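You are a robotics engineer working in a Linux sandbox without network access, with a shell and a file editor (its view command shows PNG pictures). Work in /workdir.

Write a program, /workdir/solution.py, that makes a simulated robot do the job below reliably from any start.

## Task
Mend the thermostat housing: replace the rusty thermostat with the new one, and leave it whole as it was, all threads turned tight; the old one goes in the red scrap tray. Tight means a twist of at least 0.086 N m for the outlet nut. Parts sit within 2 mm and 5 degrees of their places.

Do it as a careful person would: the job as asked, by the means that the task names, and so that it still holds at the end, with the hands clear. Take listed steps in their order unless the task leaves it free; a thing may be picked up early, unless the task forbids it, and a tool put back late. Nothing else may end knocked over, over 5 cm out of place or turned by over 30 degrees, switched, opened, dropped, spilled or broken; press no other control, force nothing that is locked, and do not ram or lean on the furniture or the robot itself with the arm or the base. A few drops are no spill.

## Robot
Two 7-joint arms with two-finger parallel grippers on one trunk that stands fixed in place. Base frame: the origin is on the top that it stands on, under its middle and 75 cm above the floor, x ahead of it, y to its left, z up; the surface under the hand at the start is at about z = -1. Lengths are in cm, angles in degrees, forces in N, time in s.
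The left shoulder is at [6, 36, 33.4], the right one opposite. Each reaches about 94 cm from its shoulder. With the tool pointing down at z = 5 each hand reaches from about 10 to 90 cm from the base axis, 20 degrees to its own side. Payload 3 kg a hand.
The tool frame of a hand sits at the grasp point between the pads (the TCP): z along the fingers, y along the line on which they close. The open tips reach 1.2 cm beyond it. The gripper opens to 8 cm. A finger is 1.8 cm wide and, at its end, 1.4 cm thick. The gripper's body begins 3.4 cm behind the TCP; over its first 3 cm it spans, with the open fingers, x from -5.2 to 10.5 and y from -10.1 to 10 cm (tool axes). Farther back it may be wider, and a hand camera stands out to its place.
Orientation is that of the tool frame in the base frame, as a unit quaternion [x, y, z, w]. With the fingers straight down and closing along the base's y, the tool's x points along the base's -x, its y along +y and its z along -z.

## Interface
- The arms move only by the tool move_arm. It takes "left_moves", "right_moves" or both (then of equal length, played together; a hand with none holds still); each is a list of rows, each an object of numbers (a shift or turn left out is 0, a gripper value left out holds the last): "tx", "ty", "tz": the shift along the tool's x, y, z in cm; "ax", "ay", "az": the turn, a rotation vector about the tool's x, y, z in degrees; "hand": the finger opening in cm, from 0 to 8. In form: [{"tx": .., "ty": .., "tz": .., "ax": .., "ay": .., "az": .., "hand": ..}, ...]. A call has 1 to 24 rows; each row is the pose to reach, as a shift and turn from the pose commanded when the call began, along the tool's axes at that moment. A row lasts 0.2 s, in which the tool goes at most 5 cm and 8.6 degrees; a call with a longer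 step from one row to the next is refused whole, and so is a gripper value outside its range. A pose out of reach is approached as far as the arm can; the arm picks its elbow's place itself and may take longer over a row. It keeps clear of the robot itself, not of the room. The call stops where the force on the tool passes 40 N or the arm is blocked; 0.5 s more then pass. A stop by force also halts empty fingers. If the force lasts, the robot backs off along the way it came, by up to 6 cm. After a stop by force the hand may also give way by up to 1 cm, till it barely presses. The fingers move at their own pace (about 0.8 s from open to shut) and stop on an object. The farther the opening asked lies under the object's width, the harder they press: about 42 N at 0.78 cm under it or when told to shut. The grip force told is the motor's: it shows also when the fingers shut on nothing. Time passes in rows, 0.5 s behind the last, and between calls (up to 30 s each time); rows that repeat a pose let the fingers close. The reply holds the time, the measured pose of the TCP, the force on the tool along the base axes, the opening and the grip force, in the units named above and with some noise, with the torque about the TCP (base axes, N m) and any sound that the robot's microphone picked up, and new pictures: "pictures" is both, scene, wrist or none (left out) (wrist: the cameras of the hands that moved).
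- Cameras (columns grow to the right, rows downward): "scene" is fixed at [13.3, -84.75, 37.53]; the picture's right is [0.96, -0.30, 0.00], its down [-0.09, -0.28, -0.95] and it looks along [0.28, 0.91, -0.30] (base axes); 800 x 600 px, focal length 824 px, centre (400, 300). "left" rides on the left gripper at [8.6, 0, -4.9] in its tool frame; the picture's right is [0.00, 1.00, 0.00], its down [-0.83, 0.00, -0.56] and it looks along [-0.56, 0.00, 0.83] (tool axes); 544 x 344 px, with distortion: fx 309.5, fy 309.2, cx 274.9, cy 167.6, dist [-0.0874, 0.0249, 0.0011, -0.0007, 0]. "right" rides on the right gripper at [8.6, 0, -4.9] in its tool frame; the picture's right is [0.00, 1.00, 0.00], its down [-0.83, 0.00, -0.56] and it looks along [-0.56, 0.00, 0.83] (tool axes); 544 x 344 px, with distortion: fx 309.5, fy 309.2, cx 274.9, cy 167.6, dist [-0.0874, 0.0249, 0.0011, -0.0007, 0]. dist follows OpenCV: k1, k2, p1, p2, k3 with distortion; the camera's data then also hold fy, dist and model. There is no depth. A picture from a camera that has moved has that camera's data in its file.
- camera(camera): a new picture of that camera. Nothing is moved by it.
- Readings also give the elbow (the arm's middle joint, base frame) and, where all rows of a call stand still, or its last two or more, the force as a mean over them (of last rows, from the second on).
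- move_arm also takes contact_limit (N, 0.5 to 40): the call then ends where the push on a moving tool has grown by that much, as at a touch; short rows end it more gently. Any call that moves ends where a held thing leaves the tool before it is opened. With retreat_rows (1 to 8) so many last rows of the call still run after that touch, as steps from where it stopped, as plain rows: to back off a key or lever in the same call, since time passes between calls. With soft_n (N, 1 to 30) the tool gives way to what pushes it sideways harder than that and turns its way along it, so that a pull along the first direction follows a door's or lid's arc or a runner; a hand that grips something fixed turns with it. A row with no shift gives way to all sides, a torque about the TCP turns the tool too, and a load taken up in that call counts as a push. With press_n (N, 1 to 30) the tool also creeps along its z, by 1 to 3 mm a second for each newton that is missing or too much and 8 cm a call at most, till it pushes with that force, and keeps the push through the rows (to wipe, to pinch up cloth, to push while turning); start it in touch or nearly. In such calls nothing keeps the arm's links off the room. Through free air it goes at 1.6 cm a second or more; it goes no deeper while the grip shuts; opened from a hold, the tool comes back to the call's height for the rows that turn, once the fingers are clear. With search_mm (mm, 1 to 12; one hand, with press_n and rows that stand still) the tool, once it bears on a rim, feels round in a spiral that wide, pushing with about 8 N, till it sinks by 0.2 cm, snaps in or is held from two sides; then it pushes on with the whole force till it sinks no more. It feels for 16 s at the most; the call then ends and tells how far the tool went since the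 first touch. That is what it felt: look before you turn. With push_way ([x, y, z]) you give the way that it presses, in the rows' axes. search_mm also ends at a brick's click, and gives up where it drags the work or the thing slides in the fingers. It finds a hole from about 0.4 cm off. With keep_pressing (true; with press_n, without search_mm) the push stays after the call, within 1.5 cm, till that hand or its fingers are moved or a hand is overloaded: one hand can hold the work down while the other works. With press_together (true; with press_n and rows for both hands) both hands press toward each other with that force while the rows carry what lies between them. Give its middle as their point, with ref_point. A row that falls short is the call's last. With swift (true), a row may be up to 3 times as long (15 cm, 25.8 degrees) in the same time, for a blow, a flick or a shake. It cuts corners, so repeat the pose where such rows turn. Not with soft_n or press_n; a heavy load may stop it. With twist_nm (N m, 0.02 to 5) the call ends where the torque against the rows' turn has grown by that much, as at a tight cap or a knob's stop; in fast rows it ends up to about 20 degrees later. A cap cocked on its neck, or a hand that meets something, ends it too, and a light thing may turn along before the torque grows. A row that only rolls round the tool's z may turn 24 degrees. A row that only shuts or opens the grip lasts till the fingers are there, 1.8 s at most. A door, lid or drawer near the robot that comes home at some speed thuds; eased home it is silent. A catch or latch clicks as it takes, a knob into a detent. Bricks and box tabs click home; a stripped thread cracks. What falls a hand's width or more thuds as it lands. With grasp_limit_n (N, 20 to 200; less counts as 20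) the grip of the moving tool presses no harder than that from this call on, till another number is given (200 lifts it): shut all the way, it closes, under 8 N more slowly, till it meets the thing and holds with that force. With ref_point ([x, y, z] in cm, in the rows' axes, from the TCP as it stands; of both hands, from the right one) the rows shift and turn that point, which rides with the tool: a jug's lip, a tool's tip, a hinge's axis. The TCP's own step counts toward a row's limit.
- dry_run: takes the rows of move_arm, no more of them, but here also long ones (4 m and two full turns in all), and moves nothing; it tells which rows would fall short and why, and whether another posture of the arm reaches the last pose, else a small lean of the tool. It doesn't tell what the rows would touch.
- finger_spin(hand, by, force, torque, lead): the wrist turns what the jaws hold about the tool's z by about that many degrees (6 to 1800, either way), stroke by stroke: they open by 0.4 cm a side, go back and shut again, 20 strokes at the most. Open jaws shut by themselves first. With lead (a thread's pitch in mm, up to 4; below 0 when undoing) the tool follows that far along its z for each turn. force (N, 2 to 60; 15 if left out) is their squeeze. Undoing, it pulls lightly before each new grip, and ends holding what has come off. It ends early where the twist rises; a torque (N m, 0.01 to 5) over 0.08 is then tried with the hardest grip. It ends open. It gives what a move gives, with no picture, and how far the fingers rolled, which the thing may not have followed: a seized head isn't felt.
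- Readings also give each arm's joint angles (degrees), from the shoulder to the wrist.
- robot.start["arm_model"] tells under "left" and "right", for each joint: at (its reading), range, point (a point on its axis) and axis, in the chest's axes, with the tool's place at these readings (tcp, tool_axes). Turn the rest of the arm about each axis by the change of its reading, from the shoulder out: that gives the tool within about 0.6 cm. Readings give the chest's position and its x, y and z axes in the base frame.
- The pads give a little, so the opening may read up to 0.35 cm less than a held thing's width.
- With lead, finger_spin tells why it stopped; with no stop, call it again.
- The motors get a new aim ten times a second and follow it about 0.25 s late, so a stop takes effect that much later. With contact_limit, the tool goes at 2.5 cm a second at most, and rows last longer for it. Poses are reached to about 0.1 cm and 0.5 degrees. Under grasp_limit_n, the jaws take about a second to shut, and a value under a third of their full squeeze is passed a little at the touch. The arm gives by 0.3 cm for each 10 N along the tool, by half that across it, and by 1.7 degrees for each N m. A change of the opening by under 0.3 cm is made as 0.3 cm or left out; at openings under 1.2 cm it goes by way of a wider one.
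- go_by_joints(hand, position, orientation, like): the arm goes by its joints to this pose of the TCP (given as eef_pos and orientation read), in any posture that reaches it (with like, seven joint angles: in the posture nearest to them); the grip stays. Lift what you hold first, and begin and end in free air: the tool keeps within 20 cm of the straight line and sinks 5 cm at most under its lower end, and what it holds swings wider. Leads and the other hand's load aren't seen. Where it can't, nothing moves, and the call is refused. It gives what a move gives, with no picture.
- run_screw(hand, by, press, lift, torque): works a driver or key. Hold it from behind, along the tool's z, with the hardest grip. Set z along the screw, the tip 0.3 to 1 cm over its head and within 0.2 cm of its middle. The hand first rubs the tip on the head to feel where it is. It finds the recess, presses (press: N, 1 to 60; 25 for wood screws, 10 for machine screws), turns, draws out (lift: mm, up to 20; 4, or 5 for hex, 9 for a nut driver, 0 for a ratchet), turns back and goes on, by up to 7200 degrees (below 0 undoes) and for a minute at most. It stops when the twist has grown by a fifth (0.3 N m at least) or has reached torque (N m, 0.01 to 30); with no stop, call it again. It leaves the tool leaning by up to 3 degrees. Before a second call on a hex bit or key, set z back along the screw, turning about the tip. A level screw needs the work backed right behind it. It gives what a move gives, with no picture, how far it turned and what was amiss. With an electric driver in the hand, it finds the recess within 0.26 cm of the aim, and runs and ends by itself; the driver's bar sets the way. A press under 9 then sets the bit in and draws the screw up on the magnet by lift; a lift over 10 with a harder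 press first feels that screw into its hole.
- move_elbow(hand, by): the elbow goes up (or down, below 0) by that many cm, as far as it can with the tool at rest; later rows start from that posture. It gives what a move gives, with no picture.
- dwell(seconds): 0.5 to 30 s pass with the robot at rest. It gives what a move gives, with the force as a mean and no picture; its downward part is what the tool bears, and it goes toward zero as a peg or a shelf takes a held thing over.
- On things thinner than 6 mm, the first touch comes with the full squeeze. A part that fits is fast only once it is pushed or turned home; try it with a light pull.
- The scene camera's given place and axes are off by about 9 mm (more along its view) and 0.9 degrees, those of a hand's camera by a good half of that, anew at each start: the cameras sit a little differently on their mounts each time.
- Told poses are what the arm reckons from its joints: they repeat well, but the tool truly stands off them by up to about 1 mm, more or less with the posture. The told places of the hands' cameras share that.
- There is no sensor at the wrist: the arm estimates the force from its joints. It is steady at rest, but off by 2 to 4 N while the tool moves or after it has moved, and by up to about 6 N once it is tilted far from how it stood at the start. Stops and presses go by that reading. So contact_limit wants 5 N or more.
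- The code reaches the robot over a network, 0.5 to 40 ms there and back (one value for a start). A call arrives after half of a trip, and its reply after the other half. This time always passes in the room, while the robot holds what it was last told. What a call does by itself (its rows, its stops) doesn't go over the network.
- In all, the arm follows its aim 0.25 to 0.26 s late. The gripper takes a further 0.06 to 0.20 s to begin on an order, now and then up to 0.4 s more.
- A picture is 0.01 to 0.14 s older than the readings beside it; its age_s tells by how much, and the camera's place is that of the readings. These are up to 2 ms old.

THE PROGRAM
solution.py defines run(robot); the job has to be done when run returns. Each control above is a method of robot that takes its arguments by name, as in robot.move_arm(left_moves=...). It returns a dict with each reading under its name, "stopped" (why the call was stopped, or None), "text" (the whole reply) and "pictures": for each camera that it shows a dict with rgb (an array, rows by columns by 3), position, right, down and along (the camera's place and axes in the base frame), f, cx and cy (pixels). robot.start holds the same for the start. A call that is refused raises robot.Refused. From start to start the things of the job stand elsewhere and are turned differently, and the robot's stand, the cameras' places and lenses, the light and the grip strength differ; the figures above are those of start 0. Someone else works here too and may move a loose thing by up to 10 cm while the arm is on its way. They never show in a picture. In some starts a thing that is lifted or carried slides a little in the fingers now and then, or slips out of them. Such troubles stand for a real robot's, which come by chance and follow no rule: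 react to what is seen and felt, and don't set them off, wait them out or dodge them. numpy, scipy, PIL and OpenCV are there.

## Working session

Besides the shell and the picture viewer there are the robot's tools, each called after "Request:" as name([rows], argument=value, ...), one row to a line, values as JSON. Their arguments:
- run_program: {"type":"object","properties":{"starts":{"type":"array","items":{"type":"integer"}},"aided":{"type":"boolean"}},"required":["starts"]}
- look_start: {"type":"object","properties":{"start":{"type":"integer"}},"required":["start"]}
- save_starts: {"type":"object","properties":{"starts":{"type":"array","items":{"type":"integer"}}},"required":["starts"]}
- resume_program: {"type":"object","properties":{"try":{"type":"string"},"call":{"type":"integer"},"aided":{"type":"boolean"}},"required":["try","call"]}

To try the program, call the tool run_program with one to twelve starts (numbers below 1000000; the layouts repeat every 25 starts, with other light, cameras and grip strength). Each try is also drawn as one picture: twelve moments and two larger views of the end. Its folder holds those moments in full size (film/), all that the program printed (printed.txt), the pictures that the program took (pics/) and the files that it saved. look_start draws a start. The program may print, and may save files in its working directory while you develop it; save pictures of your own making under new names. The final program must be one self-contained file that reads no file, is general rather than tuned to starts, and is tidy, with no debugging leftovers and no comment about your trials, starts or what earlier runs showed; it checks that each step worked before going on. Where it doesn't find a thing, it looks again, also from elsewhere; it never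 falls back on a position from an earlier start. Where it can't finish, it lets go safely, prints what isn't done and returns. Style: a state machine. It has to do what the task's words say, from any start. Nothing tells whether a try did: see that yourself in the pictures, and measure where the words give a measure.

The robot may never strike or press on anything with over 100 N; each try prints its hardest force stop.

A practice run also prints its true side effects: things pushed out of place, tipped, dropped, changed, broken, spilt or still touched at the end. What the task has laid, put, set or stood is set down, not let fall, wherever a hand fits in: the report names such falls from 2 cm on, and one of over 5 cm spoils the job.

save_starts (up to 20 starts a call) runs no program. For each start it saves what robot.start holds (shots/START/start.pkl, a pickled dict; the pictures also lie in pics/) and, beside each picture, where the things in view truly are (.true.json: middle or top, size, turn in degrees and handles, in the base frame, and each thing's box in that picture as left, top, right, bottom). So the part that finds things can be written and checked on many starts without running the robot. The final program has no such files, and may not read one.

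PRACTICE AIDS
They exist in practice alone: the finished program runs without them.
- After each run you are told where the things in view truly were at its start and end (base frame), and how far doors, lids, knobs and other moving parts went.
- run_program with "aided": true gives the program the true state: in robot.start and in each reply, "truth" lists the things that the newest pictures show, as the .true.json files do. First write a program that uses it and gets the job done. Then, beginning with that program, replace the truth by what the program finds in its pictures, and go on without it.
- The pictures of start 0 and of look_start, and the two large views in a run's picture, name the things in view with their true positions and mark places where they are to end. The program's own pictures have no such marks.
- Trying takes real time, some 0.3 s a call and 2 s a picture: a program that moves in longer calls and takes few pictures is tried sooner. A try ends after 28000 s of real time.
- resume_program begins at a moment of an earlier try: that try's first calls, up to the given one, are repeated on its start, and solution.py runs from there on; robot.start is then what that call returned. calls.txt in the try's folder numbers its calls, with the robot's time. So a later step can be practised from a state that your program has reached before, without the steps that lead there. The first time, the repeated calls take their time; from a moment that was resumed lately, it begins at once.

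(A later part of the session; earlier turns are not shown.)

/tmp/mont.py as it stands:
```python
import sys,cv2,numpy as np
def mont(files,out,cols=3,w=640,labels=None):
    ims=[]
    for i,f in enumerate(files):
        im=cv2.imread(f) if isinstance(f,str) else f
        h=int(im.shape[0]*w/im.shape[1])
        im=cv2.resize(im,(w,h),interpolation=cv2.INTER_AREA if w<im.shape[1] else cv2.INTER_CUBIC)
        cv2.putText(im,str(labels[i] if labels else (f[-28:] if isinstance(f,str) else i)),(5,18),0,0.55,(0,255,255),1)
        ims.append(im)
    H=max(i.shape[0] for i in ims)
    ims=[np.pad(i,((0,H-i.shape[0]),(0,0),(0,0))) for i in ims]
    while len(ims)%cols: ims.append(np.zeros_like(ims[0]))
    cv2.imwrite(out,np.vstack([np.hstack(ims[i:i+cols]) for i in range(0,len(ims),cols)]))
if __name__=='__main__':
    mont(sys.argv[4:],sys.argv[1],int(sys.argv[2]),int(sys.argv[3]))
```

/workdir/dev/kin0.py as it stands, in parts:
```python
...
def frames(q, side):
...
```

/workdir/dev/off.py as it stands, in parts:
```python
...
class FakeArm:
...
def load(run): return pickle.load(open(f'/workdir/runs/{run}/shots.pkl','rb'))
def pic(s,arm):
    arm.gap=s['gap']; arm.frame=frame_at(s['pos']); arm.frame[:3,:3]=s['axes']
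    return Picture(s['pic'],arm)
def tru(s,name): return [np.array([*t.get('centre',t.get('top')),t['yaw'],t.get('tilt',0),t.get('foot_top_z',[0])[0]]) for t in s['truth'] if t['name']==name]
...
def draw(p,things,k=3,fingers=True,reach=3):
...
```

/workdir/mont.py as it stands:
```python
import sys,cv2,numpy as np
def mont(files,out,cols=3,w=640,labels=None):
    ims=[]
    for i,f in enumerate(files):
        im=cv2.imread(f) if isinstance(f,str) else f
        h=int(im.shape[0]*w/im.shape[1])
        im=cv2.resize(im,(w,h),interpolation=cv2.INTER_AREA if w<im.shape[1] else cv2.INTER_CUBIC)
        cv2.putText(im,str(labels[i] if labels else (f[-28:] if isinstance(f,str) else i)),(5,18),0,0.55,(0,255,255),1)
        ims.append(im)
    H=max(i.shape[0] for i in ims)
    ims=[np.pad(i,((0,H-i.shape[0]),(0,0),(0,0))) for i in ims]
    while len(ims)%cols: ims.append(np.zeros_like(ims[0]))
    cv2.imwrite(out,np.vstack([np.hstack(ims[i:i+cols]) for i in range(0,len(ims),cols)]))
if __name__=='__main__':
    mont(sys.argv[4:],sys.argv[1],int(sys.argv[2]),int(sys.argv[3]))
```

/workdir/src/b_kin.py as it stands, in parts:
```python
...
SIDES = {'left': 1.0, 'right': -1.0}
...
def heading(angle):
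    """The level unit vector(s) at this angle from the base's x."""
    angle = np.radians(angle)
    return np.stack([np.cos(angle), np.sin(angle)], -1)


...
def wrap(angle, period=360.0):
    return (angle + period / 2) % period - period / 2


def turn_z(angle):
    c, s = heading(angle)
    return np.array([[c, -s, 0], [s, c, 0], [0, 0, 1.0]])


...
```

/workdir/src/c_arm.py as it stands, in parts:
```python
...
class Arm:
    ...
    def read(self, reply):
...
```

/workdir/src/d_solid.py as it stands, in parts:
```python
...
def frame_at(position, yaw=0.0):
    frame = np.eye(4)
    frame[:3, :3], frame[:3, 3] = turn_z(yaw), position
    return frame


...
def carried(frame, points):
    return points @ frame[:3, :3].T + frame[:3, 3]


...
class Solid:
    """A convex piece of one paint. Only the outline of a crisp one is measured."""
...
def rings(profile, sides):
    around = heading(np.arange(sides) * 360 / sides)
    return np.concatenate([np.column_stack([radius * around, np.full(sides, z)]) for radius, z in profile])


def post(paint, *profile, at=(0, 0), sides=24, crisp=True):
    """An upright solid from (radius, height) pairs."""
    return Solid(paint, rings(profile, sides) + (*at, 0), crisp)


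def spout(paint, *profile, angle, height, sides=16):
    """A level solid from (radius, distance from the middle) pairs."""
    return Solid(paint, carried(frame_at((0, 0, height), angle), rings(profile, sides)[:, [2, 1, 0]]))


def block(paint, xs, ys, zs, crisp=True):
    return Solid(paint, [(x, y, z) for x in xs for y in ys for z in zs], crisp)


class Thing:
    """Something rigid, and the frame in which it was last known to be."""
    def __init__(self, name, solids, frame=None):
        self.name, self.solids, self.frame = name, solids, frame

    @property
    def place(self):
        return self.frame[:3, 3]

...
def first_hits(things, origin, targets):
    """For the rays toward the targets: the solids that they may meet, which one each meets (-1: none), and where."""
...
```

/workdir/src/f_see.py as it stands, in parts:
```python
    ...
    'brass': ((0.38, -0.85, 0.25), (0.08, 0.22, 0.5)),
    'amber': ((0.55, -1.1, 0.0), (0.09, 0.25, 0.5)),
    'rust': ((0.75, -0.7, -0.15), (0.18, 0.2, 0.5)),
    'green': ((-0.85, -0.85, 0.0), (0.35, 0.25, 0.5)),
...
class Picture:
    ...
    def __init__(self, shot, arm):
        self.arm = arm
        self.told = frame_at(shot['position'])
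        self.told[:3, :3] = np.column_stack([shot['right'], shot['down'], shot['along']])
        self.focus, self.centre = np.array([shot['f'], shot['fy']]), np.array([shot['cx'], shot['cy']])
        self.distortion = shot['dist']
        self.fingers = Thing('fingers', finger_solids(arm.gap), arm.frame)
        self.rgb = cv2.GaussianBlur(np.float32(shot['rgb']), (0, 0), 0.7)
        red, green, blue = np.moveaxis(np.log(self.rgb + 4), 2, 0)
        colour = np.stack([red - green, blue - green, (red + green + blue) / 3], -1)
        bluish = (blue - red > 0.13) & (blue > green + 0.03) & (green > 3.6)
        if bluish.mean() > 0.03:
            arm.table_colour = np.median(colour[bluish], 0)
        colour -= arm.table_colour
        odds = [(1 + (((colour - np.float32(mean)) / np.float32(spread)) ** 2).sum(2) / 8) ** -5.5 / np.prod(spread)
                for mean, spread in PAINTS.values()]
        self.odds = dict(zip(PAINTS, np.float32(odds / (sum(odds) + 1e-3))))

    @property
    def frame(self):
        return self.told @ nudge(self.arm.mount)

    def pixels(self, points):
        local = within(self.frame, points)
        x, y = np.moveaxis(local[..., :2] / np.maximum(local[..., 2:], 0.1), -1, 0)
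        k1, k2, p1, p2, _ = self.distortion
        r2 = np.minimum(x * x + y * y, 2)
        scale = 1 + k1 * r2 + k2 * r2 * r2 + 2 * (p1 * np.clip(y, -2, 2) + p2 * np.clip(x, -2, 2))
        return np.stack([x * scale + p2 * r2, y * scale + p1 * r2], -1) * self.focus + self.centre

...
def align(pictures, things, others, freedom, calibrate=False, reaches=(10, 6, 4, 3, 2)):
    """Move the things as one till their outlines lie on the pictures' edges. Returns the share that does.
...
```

```bash
cd /workdir && cat > src/e_parts.py <<'EOF'


STUD_ANGLES = np.array([0.0, 120.0, 240.0])
STUDS = 5.0 * heading(STUD_ANGLES)
THERMOSTAT_SEAT, OUTLET_SEAT, NUT_SEAT, STUD_TOP = 2.2, 5.2, 7.2, 8.3
PITCH, THREAD_TURNS = 0.125, 6
TRAY_FLOOR = 0.4


def webs(paint, zs):
    corners = block(paint, (3.3, 4.3), (-0.3, 0.3), zs).corners
    return [Solid(paint, corners @ turn_z(angle).T, crisp=False) for angle in STUD_ANGLES]


def thermostat_solids(metal, rubber):
    return [post(metal, (1.4, 0), (1.4, 2.6), crisp=False), post(rubber, (2.7, 2.6), (2.7, 2.83), sides=36),
            post(metal, (2.37, 2.83), (2.37, 2.85), sides=36), post(metal, (1.0, 2.83), (1.0, 3.9), (0.82, 4.1)),
            post('rust', (0.3, 4.1), (0.3, 4.15), sides=12)]


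def finger_solids(gap):
    solids = []
    for ys in np.outer([1, -1], gap / 2 + np.array([0, 0.4, 0.94, 1.43, 2.2])):
        solids += [block('black', (-0.87, 0.87), ys[:2], (-3, 1), crisp=False),
                   block('black', (-0.87, 0.87), ys[1:3], (-3, 1)), block('grey', (-0.87, 0.87), ys[2:4], (-0.6, 1)),
                   block('grey', (-1, 1), ys[2::2], (-3, -0.6), crisp=False)]
    return solids


HOUSING = [block('grey', (-4.4, 6.2), (-6.5, 6.5), (0, 0.65)), post('grey', (3.47, 0.65), (3.47, 5.2), sides=36),
           spout('grey', (1.41, 3), (1.41, 7.5), angle=180, height=2.8),
           spout('grey', (0.9, 3), (0.9, 8), angle=-60, height=2.8),
           spout('brass', (1.0, 3.3), (1.0, 4.6), angle=60, height=2.8, crisp=False),
           spout('green', (0.75, 4.6), (0.75, 6.62), angle=60, height=2.8), *webs('grey', (0.65, 4.8)),
           *(post('grey', (0.92, 0.65), (0.92, 5.2), at=stud) for stud in STUDS),
           *(post('grey', (0.39, 5.2), (0.39, 8.1), (0.26, STUD_TOP), at=stud, sides=16) for stud in STUDS)]
OUTLET = [post('black', (3.49, 0), (3.49, 0.6), sides=36), post('black', (2.45, 0.6), (2.45, 1.7)),
          post('black', (1.6, 1.7), (1.6, 5.5)), post('black', (1.71, 5.5), (1.59, 6)), *webs('black', (0, 1.2)),
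          *(post('black', (0.92, 0), (0.92, 2), at=stud) for stud in STUDS)]
NUT = [post('brass', (0.85, 0), (0.85, 0.12)),
       Solid('brass', np.vstack([rings([(0.75, 0.12), (0.75, 1.0)], 6), rings([(0.62, 1.1)], 18)]))]
TRAY = [Solid('red', np.vstack([rings([(0.6, 0), (1.2, 3)], 12) + (x, y, 0) for x in (-6.3, 6.3) for y in (-4.3, 4.3)]))]
LEAFLET = [Solid('card', [(x, y, z) for y in (-21, 21) for x, z in ((0, 0), (0.3, 0), (13.6, 26.5))]),
           block('card', (0.3, 19.3), (-21, 21), (0, 0.3), crisp=False)]
EOF
python3 - <<'EOF'
import re
p='/workdir/src/d_solid.py'; s=open(p).read()
s=s.replace("angle, height, sides=16):","angle, height, crisp=True):").replace("rings(profile, sides)[:, [2, 1, 0]]))","rings(profile, 16)[:, [2, 1, 0]]), crisp)")
s=s.replace("""        self.name, self.solids, self.frame = name, solids, frame
""","""        self.name, self.solids, self.frame = name, solids, frame
        self.corners = np.vstack([solid.corners for solid in solids])
        self.radius = np.linalg.norm(self.corners[:, :2], axis=1).max()
""")
open(p,'w').write(s)
p='/workdir/src/f_see.py'; s=open(p).read()
s=s.replace("    'amber': ((0.55, -1.1, 0.0), (0.09, 0.25, 0.5)),\n","")
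s=s.replace("""(sum(odds) + 1e-3))))
""","""(sum(odds) + 1e-3))))
        self.odds['card'] = self.odds['grey'] + self.odds['black']
        self.clear = np.ones(self.rgb.shape[:2], np.float32)
        for solid in self.fingers.solids:
            corners = self.pixels(carried(arm.frame, solid.corners * (1, 1, 1.3)))
            cv2.fillConvexPoly(self.clear, cv2.convexHull(np.int32(corners)), 0)
""")
s+='''

def plan_view(pictures, points, paints):
    """The odds of each paint at a grid of points, over all the pictures that show them."""
    total, count = [0.03] * len(paints), 0.1
    for picture in pictures:
        where = np.float32(picture.pixels(points))
        shown = cv2.remap(picture.clear, where, None, cv2.INTER_NEAREST)
        total = [known + shown * cv2.remap(picture.odds[paint], where, None, cv2.INTER_LINEAR)
                 for known, paint in zip(total, paints)]
        count = count + shown
    return [known / count for known in total]


def probes(thing, eye, ground):
    """Points on a thing and on the ground round it as seen from the eye, and their paints."""
    corners = carried(thing.frame, thing.corners)
    floor = corners[:, 2].min()
    shadow = (eye + (corners - eye) * (eye[2] - floor) / (eye[2] - corners[:, 2:]))[:, :2]
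    margin = 0.16 * np.ptp(shadow, axis=0)
    xs, ys = np.linspace(shadow.min(0) - margin, shadow.max(0) + margin, 30).T
    targets = np.stack([*np.meshgrid(xs, ys), np.full((30, 30), floor)], -1).reshape(-1, 3)
    solids, met, points = first_hits([thing], eye, targets)
    away = ndimage.distance_transform_edt(met.reshape(30, 30) < 0).ravel()
    around = (away > 1.2) & (away < 3.2)
    paints = [solids[index].paint for index in met[met >= 0]] + [ground] * around.sum()
    return np.vstack([points[met >= 0], targets[around]]), paints


def likely_frames(pictures, thing, frames, span, cell, ground='table', count=3):
    """The best matches of a thing's paints among the frames, each shifted by up to span in x and y."""
    centre = frames[0][:3, 3]
    eye = pictures[0].frame[:3, 3] if len(pictures) == 1 else centre + (0, 0, 200)
    sets = [probes(Thing(thing.name, thing.solids, frame), eye, ground) for frame in frames]
    sets = [(np.int32(np.round((points - centre) / (cell, cell, 2 * cell))), paints) for points, paints in sets]
    pad = max(abs(cells[:, :2]).max() for cells, _ in sets)
    half = np.int32(np.divide(span, cell))
    grid = np.stack(np.meshgrid(*(cell * np.arange(-n - pad, n + pad + 1) for n in half), 0, indexing='ij'), -1)
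    wanted = {(level, paint) for cells, paints in sets for level, paint in zip(cells[:, 2], paints)}
    layers = {}
    for level in {level for level, _ in wanted}:
        keys = [key for key in wanted if key[0] == level]
        points = grid[:, :, 0] + centre + (0, 0, 2 * cell * level)
        layers.update(zip(keys, plan_view(pictures, points, [paint for _, paint in keys])))
    scores = []
    for cells, paints in sets:
        sums = {paint: np.zeros(2 * half + 1, np.float32) for paint in set(paints)}
        for (i, j, level), paint in zip(cells + (pad, pad, 0), paints):
            sums[paint] += layers[level, paint][i:i + 2 * half[0] + 1, j:j + 2 * half[1] + 1]
        scores.append(np.average([np.log(0.05 + total / paints.count(paint)) for paint, total in sums.items()], 0,
                                 [min(paints.count(paint), 8) for paint in sums]))
    best, which, found = np.max(scores, 0), np.argmax(scores, 0), []
    for _ in range(count):
        i, j = np.unravel_index(best.argmax(), best.shape)
        found.append((np.exp(best[i, j]), frame_at((*cell * ((i, j) - half), 0)) @ frames[which[i, j]]))
        cv2.circle(best, (int(j), int(i)), int(thing.radius / cell), -9, -1)
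    return found
'''
open(p,'w').write(s)
EOF
cat > /tmp/t2.py <<'EOF'
exec(open('/workdir/dev/off.py').read())
ims=[]
for f in sorted(glob.glob('/workdir/runs/019*')):
    run=f.split('/')[-1]
    if len(sys.argv)>1 and run[9:] not in sys.argv[1:]: continue
    S=load(run)[:8]; arms={k:FakeArm() for k in SIDES}; t0=time.time()
    P=[pic(s,arms[s['side']]) for s in S]
    for k in (0,4): align(P[k:k+4],[Thing('n',NUT,frame_at((0,0,500)))],[],(0,)*6,True,(30,20,10,5,3))
    print(run,arms['left'].mount[:3],arms['right'].mount[:3],round(time.time()-t0,1))
    TH=[]
    for name,sol,yaws,cell,c,span in (('thermostat housing',HOUSING+[Solid(s.paint,s.corners+(0,0,5.2),s.crisp) for s in OUTLET]+[Solid(s.paint,s.corners+(*u,7.2)) for s in NUT for u in STUDS],range(0,360,12),0.6,(20,0),(28,55)),('new thermostat',thermostat_solids('grey','black'),[0],0.3,(20,0),(28,55)),('red scrap tray',TRAY,range(0,180,15),0.8,(20,0),(28,55)),('leaflet',LEAFLET,range(0,360,6),1.2,(15,0),(40,45))):
        t0=time.time(); th=Thing(name,sol); o=''
        tr=[t for s in S for t in tru(s,name)]; tr=tr[0] if tr else np.zeros(6)
        if name=='thermostat housing': tr[3]+=90; tr[:2]+=(turn_z(tr[3])@[.63,.43,0])[:2]
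        if name=='leaflet': tr[3]+=90; tr[:2]-=9.65*heading(tr[3])
        C=likely_frames(P,th,[frame_at((*c,-0.7),y) for y in yaws],span,cell,count=2); t1=time.time()-t0
        for sc,F in C[::-1]:
            th.frame=F; e0=th.place[:2]-tr[:2]; y0=wrap(th.yaw-tr[3])
            sh=align(P,[th],[],(2,2,.5,0,0,10),reaches=(8,5,3,2))
            o=f' | {sc:.2f} {sh:.2f} {e0} {y0:.0f} -> {th.place-(*tr[:2],tr[5])} {wrap(th.yaw-tr[3]):.1f}'+o
        TH.append(th); print(f'   {name[-8:]:8s} {t1:.1f}s',o)
    if len(sys.argv)>1: ims+=[draw(P[i],TH,1.2) for i in (1,2,3,5,6,7)]
if ims: mont(ims,'/workdir/view/m.png',3,652)
EOF
export OMP_NUM_THREADS=1 OPENBLAS_NUM_THREADS=1; python3 /tmp/t2.py 4 23
```

```text
019_start23 [ 0.3  -0.24  0.18] [0.2  0.3  0.09] 0.5
    housing 0.2s  | 0.59 0.73 [ 0.24 -0.42] -5 -> [ 0.06  0.1  -0.17] 0.4 | 0.33 0.10 [ 6.24 -6.42] -101 -> [ 6.1  -7.02 -0.02] -100.1
   ermostat 0.1s  | 0.46 0.41 [0.7 0.3] -123 -> [ 0.44 -0.1   0.19] -122.8 | 0.39 0.18 [16.9 33.3] -123 -> [17.15 33.2   0.23] -122.9
   rap tray 0.0s  | 0.79 0.43 [  6.4 -14.4] 90 -> [  5.53 -15.32  -1.41] 96.1 | 0.57 0.15 [13.6 -8.8] 30 -> [ 12.26 -12.07  -1.51] 15.3
   leaflet  0.2s  | 0.80 0.20 [-5.4  37.25] -12 -> [-6.44 37.52 -1.25] -7.4 | 0.79 0.24 [ -0.6  -20.35] -156 -> [ -0.43 -16.82  -1.34] -176.4
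019_start4 [0.06 0.13 0.14] [ 0.35 -0.01  0.53] 0.5
    housing 0.2s  | 0.59 0.42 [-0.22  0.21] -7 -> [-0.37  0.15  0.14] -0.3 | 0.33 0.07 [5.18 6.81] 101 -> [5.45 7.17 0.19] 100.2
   ermostat 0.1s  | 0.47 0.60 [-0.5  0.4] -109 -> [0.03 0.73 0.04] -110.3 | 0.39 0.18 [-23.   37.3] -109 -> [-22.91  37.42  -0.64] -109.1
   rap tray 0.0s  | 0.80 0.70 [18.4  9.6] 105 -> [17.45 10.43 -1.12] 102.7 | 0.58 0.07 [14.4 17.6] 0 -> [14.37 17.33 -0.59] 7.6
   leaflet  0.2s  | 0.86 0.34 [ 0.82 -0.57] 0 -> [ 0.28 -0.45  0.8 ] -0.0 | 0.77 0.02 [-27.98 -31.77] -18 -> [-28.82 -31.44  -0.16] -18.2
```

View /workdir/view/m.png

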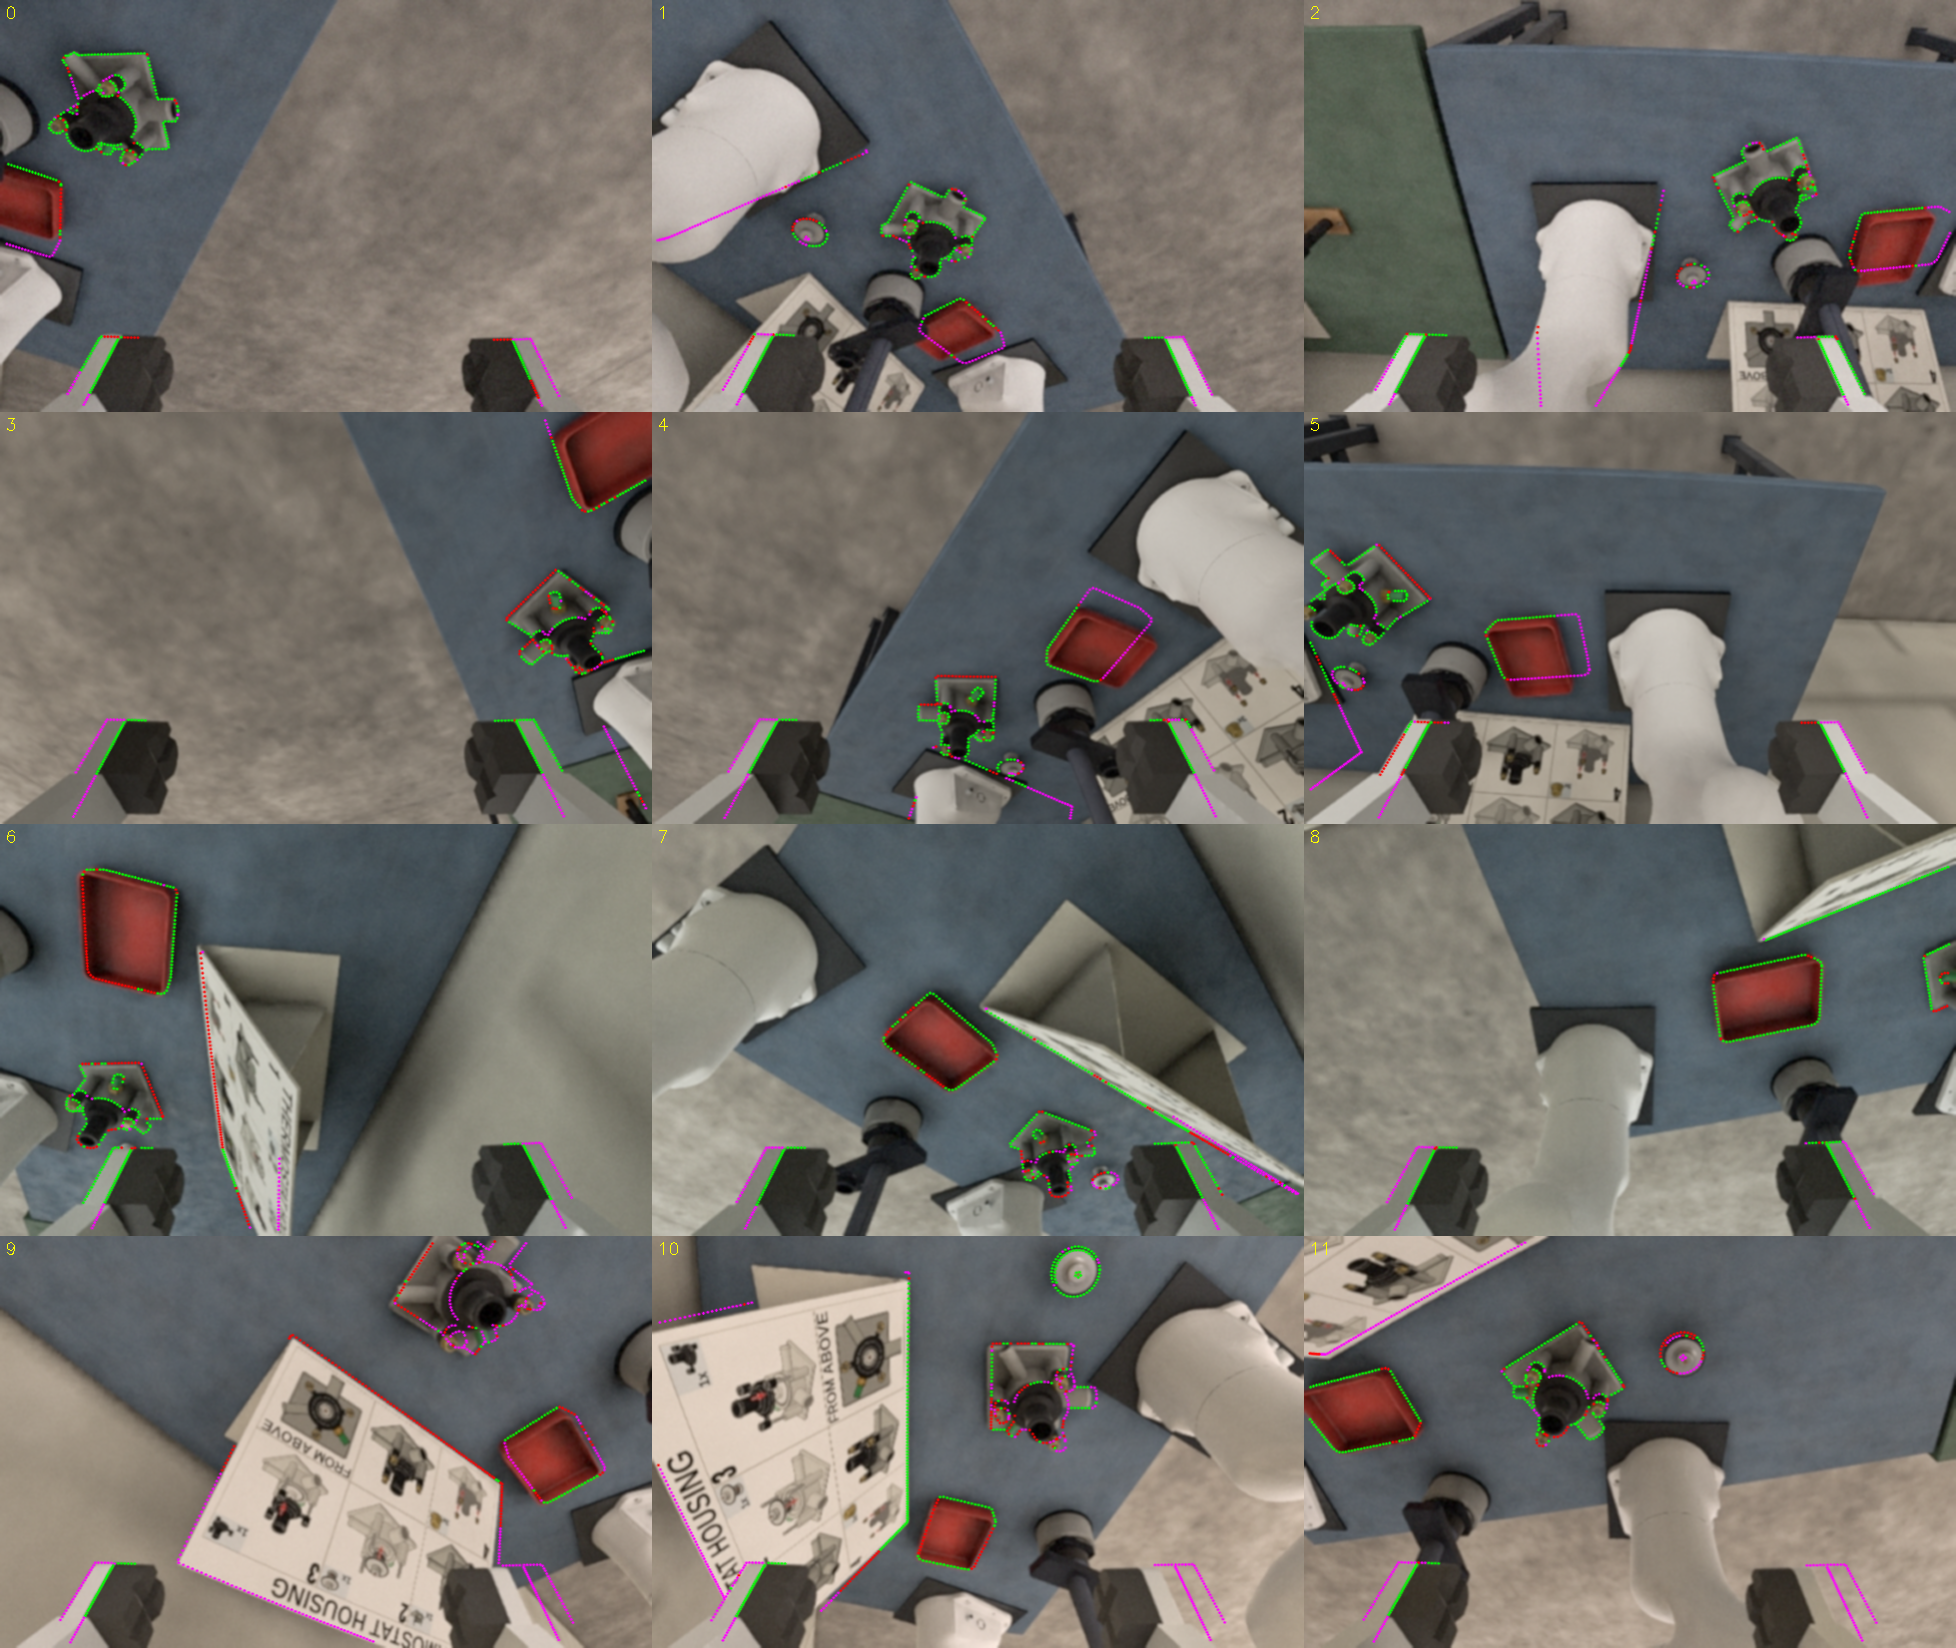

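```bash
cd /workdir; ls . src dev runs | head -120; cat src/a_head.py src/b_kin.py src/c_arm.py
```

```text
.:
dev
mont.py
pics
runs
shots
solution.py
src
start0
view

dev:
aid.py
base0.py
dims.json
e1.py
e10.py
e11.py
e12.py
e13.py
e2.py
e3.py
e4.py
e5.py
e6.py
e7.py
e8.py
e9.py
geo.py
geofit.py
kin0.py
layouts.json
layouts.py
mount0.npy
off.py

runs:
004_start7
005_start0
006_start0
007_start0
008_start0
009_start0
010_start2
011_start0
012_start0
013_start0
014_start0
015_start0
016_start0
017_start0
018_start20
018_start45
019_start1
019_start13
019_start15
019_start21
019_start22
019_start23
019_start24
019_start3
019_start38
019_start4
019_start57
019_start7

src:
a_head.py
b_kin.py
c_arm.py
d_solid.py
e_parts.py
f_see.py
"""Replace the rusty thermostat of a thermostat housing.

Lengths are in cm and angles in degrees. A tool pose is (x, y, z, yaw, tilt): the fingers point down at tilt 0,
the hand camera looks along the yaw, and the tilt is about the line on which the fingers close.
"""
import cv2
import numpy as np
from scipy import ndimage
from scipy.spatial import ConvexHull
from scipy.spatial.transform import Rotation


# ---------------------------------------------------------------- the robot's shape

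SIDES = {'left': 1.0, 'right': -1.0}
SHOULDER = (6.0, 36.0)
LINKS = [(0, 33.4, 0), (0, 0, -90), (0, 31.6, 90), (8.25, 0, 90), (-8.25, 38.4, -90), (0, 0, 90), (8.8, 20.7, 90)]
JOINT_SIGN = np.array([1, 1, 1, -1, 1, -1, 1.0])
JOINT_ZERO = np.array([0, 0, 0, 0, 0, 180, 180.0])
JOINT_LOW = np.array([-164, -99, -164, 6, -164, -33, -209.0])
JOINT_HIGH = np.array([164, 99, 164, 174, 164, 179, 119.0])
# Capsules as (link, one end, other end, radius); link 7 is the tool frame.
ARM_CAPSULES = [
    (0, (-10, 0, 0), (-2, 0, 1), 9.5), (0, (0, 0, 6), (0, 0, 20), 6.8),
    (1, (0, -1, -10), (0, -5, 0), 6.0), (1, (0, -7, 0), (0, 7, 0), 6.0),
    (2, (0, 0, 5), (0, -10, 1), 6.0), (2, (0, -12, 0), (0, -22, 0), 6.0),
    (3, (1, 0, -7), (8.25, 4, 0), 5.6), (4, (0, 0, -5.5), (0, 0, 5.5), 5.5), (4, (0, 0, 4), (-8.25, 8, 0), 5.6),
    (5, (0, 0, -28), (0, 0, -21), 5.6), (5, (0, 3, -18), (0, 5, -16), 4.5), (5, (0, 8, -13), (0, 9, -5), 3.2),
    (5, (0, 8, 0), (0, 0, 0), 4.8), (6, (4, 0, 0), (8.8, 0, 0), 4.8), (6, (8.8, 4, 0), (8.8, -6, 0), 4.6),
    (7, (3, 0, -12.5), (6, 0, -12.5), 3.0), (7, (0, -7.7, -9.2), (0, 7.7, -9.2), 3.0),
    (7, (0, -8, -5.6), (0, 8, -5.6), 2.3), (7, (8.7, 0, -5.3), (8.7, 0, -5.3), 2.0)]
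MAST_CAPSULES = [((0, 0, 1), (0, 0, 5), 5.0), ((-8, 0, 10), (4.3, 0, 10), 2.8), ((0, 0, 11), (-14, 0, 80), 1.8)]


def heading(angle):
    """The level unit vector(s) at this angle from the base's x."""
    angle = np.radians(angle)
    return np.stack([np.cos(angle), np.sin(angle)], -1)


def bearing(vector):
    return np.degrees(np.arctan2(vector[..., 1], vector[..., 0]))


def wrap(angle, period=360.0):
    return (angle + period / 2) % period - period / 2


def turn_z(angle):
    c, s = heading(angle)
    return np.array([[c, -s, 0], [s, c, 0], [0, 0, 1.0]])


def tool_axes(pose):
    """Rotation matrices of tool poses."""
    pose = np.asarray(pose, float)
    yaw, tilt = np.radians(pose[..., 3]), np.radians(pose[..., 4])
    c, s, ct, st = np.cos(yaw), np.sin(yaw), np.cos(tilt), np.sin(tilt)
    return np.stack([np.stack([-c * ct, -s * ct, st], -1), np.stack([-s, c, 0 * c], -1),
                     np.stack([-c * st, -s * st, -ct], -1)], -1)


def link_frames(joints, side):
    """Frames of the links 0 to 7 for any batch of joint angles. The left arm is the right one's mirror image."""
    angles = np.radians(np.asarray(joints) * JOINT_SIGN + JOINT_ZERO)
    frame = np.zeros(angles.shape[:-1] + (4, 4)) + np.diag([1, -SIDES[side], 1, 1])
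    frame[..., :2, 3] = SHOULDER[0], SIDES[side] * SHOULDER[1]
    frames = [frame]
    for i, (a, d, twist) in enumerate(LINKS):
        c, s = np.cos(angles[..., i]), np.sin(angles[..., i])
        ct, st = heading(twist)
        step = np.zeros_like(frame)
        step[..., :3, 0] = np.stack([c, s * ct, s * st], -1)
        step[..., :3, 1] = np.stack([-s, c * ct, c * st], -1)
        step[..., :3, 2] = 0, -st, ct
        step[..., :, 3] = a, -st * d, ct * d, 1
        frame = frame @ step
        frames.append(frame)
    frames[-1] = frames[-1] * [1, -SIDES[side], 1, 1]
    return np.stack(frames, -3)


def roll_out(joints, paths, side):
    """Joint angles along each of a batch of tool paths, and how far the tool falls short on them."""
    joints = np.tile(np.asarray(joints, float), (len(paths), 1))
    wanted = tool_axes(paths)
    track, short = [], []
    for k in range(paths.shape[1]):
        for attempt in range(3):
            frames = link_frames(joints, side)
            tool = frames[:, 7]
            turn = 0.5 * np.cross(tool[:, :3, :3], wanted[:, k], axis=1).sum(2)
            error = np.concatenate([(paths[:, k, :3] - tool[:, :3, 3]) / 30, turn], 1)
            if attempt == 2:
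                break
            axes = frames[:, 1:, :3, 2] * (-SIDES[side] * JOINT_SIGN)[:, None]
            levers = np.cross(axes, tool[:, None, :3, 3] - frames[:, 1:, :3, 3]) / 30
            columns = np.concatenate([levers, axes], 2)
            gram = columns.transpose(0, 2, 1) @ columns + 1e-3 * np.eye(6)
            step = np.degrees(columns @ np.linalg.solve(gram, error[..., None]))[..., 0]
            joints = np.clip(joints + np.clip(step, -25, 25), JOINT_LOW, JOINT_HIGH)
        track.append(joints)
        short.append(30 * np.linalg.norm(error, axis=1))
    return np.stack(track, 1), np.stack(short, 1)


def capsule_balls(capsules):
    """Rows of (link, x, y, z, radius) that fill the capsules."""
    balls = []
    for link, a, b, radius in capsules:
        count = 1 + int(np.ceil(np.linalg.norm(np.subtract(a, b)) / (1.3 * radius)))
        balls += [(link, *point, radius) for point in np.linspace(a, b, count)]
    return np.array(balls)


ARM_BALLS = capsule_balls([c for c in ARM_CAPSULES if c[0] >= 3])


def ball_centres(frames, balls=ARM_BALLS):
    own = frames[..., balls[:, 0].astype(int), :3, :]
    return np.einsum('...nij,nj->...ni', own[..., :3], balls[:, 1:4]) + own[..., 3]


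def placed_capsules(joints, side, last_link=7):
    frames = link_frames(joints, side)
    return [(frames[link, :3] @ (*a, 1), frames[link, :3] @ (*b, 1), radius)
            for link, a, b, radius in ARM_CAPSULES if link <= last_link]


def capsule_distance(points, capsules):
    """Distance from each point to the nearest of the capsules."""
    nearest = np.full(points.shape[:-1], np.inf)
    for a, b, radius in capsules:
        along, offset = np.subtract(b, a), points - a
        share = np.clip(offset @ along / (along @ along + 1e-9), 0, 1)
        offset = offset - share[..., None] * along
        nearest = np.minimum(nearest, np.sqrt(np.einsum('...i,...i', offset, offset)) - radius)
    return nearest


def self_clearance(track, side, other_joints):
    """How far an arm stays from the mast, the other arm and its own column."""
    other = 'left' if side == 'right' else 'right'
    frames = link_frames(track, side)
    centres = ball_centres(frames)
    gaps = capsule_distance(centres, MAST_CAPSULES + placed_capsules(other_joints, other)) - ARM_BALLS[:, 4]
    outer = ARM_BALLS[:, 0] >= 6
    own = capsule_distance(centres[..., outer, :], placed_capsules(np.zeros(7), side, 0))
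    shoulder = frames[..., 1, :3, :]
    local = np.einsum('...ij,...ni->...nj', shoulder[..., :3], centres[..., outer, :] - shoulder[..., None, :, 3])
    own = np.minimum(own, capsule_distance(local, [c[1:] for c in ARM_CAPSULES if c[0] == 1]))
    return np.minimum(gaps.min(-1), (own - ARM_BALLS[outer, 4]).min(-1)), centres


# ---------------------------------------------------------------- driving one arm

class Trouble(Exception):
    """A step did not work."""


def raised(pose, by):
    return np.add(pose, (0, 0, by, 0, 0))


def turned(pose, by):
    return np.add(pose, (0, 0, 0, by, 0))


def subdivide(path, step, turn):
    """The poses after the first one along a path, no more than step and turn apart."""
    poses = []
    for a, b in zip(path[:-1], path[1:]):
        change = np.subtract(b, a)
        count = max(np.linalg.norm(change[:3]) / step, np.linalg.norm(change[3:]) / turn)
        poses += list(np.linspace(a, b, 1 + max(1, int(np.ceil(count - 1e-6))))[1:])
    return poses


class Arm:
    """One arm: its newest readings and the pose it was last told to take."""

    def __init__(self, robot, side):
        self.robot, self.side, self.sign = robot, side, SIDES[side]
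        self.read(robot.start)
        self.adopt()

    def read(self, reply):
        self.reply = reply
        self.position = np.array(reply[self.side + '_eef_pos'])
        self.axes = Rotation.from_quat(reply[self.side + '_orientation']).as_matrix()
        self.joints = np.array(reply[self.side + '_joint angles'])
        self.gap = reply[self.side + '_finger_gap']
        self.force = np.array(reply[self.side + '_wrist_force'])
        self.twist = reply[self.side + '_ft_torque'][2]
        return reply['stopped']

    def measured(self):
        yaw = bearing(self.axes[:, 1]) - 90
        return np.array([*self.position, yaw, np.degrees(np.arctan2(self.axes[2, 0], -self.axes[2, 2]))])

    def stands_at(self, pose, distance, angle):
        miss = Rotation.from_matrix(self.axes.T @ tool_axes(pose)).magnitude()
        return np.linalg.norm(self.position - pose[:3]) < distance and np.degrees(miss) < angle

    def adopt(self):
        """Go on from where the tool stands."""
        self.aim = self.position, self.axes
        self.pose = self.measured()

    def rows(self, poses):
        position, axes = self.aim
        rows, before = [], np.zeros(3)
        for pose in poses:
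            turn = Rotation.from_matrix(axes.T @ tool_axes(pose)).as_rotvec(degrees=True)
            long_way = turn * (1 - 360 / max(np.linalg.norm(turn), 1e-9))
            before = min(turn, long_way, key=lambda option: np.linalg.norm(option - before))
            values = [*(axes.T @ (pose[:3] - position)), *before]
            rows.append(dict(zip(('tx', 'ty', 'tz', 'ax', 'ay', 'az'), (round(float(v), 4) for v in values))))
        return rows

    def play(self, poses, openings=None, **options):
        """Go through the poses, a row each. Returns why the arm stopped, or None."""
        for first in range(0, len(poses), 24):
            part = np.array(poses[first:first + 24])
            rows = self.rows(part)
            for row, opening in zip(rows, (openings or [])[first:]):
                row['hand'] = float(opening)
            stopped = self.read(self.robot.move_arm(**{self.side + '_moves': rows}, **options))
            if not stopped and not self.stands_at(part[-1], 1.5, 4.0):
                stopped = 'fell short'
            if stopped:
                self.adopt()
                return stopped
            self.pose = part[-1]
            self.aim = self.pose[:3], tool_axes(self.pose)
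        return None

    def move(self, *path, opening=None, step=4.0, turn=7.5):
        """Go along a path through free air."""
        poses = subdivide([self.pose, *path], step, turn)
        stopped = self.play(poses, None if opening is None else [opening] * len(poses))
        if stopped:
            raise Trouble(f'the {self.side} arm stopped: {stopped}')

    def settle(self, pose, **options):
        """Go to a pose in free air and take out what the tool misses it by."""
        self.move(pose, **options)
        for _ in range(2):
            if self.stands_at(pose, 0.07, 0.5):
                break
            self.aim = self.position, self.axes
            self.move(pose)

    def feel(self, pose, limit=7.0, step=0.25):
        """Creep toward a pose. Returns whether something was met on the way."""
        return bool(self.play(subdivide([self.pose, pose], step, 5.0), contact_limit=limit))

    def jaws(self, opening, limit=200):
        self.play([self.pose], [opening], grasp_limit_n=limit)
        return self.gap

    def reaches(self, path):
        try:
            reply = self.robot.dry_run(**{self.side + '_moves': self.rows(path)})
        except self.robot.Refused:
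            return False
        return 'fall short' not in reply['text']

    def take_posture(self, joints):
        """Go to these joint angles through free air. Returns whether that worked."""
        tool = link_frames(joints, self.side)[7]
        try:
            stopped = self.read(self.robot.go_by_joints(
                hand=self.side, position=tool[:3, 3].tolist(), like=[float(angle) for angle in joints],
                orientation=Rotation.from_matrix(tool[:3, :3]).as_quat().tolist()))
        except self.robot.Refused:
            return False
        self.adopt()
        return not stopped
```

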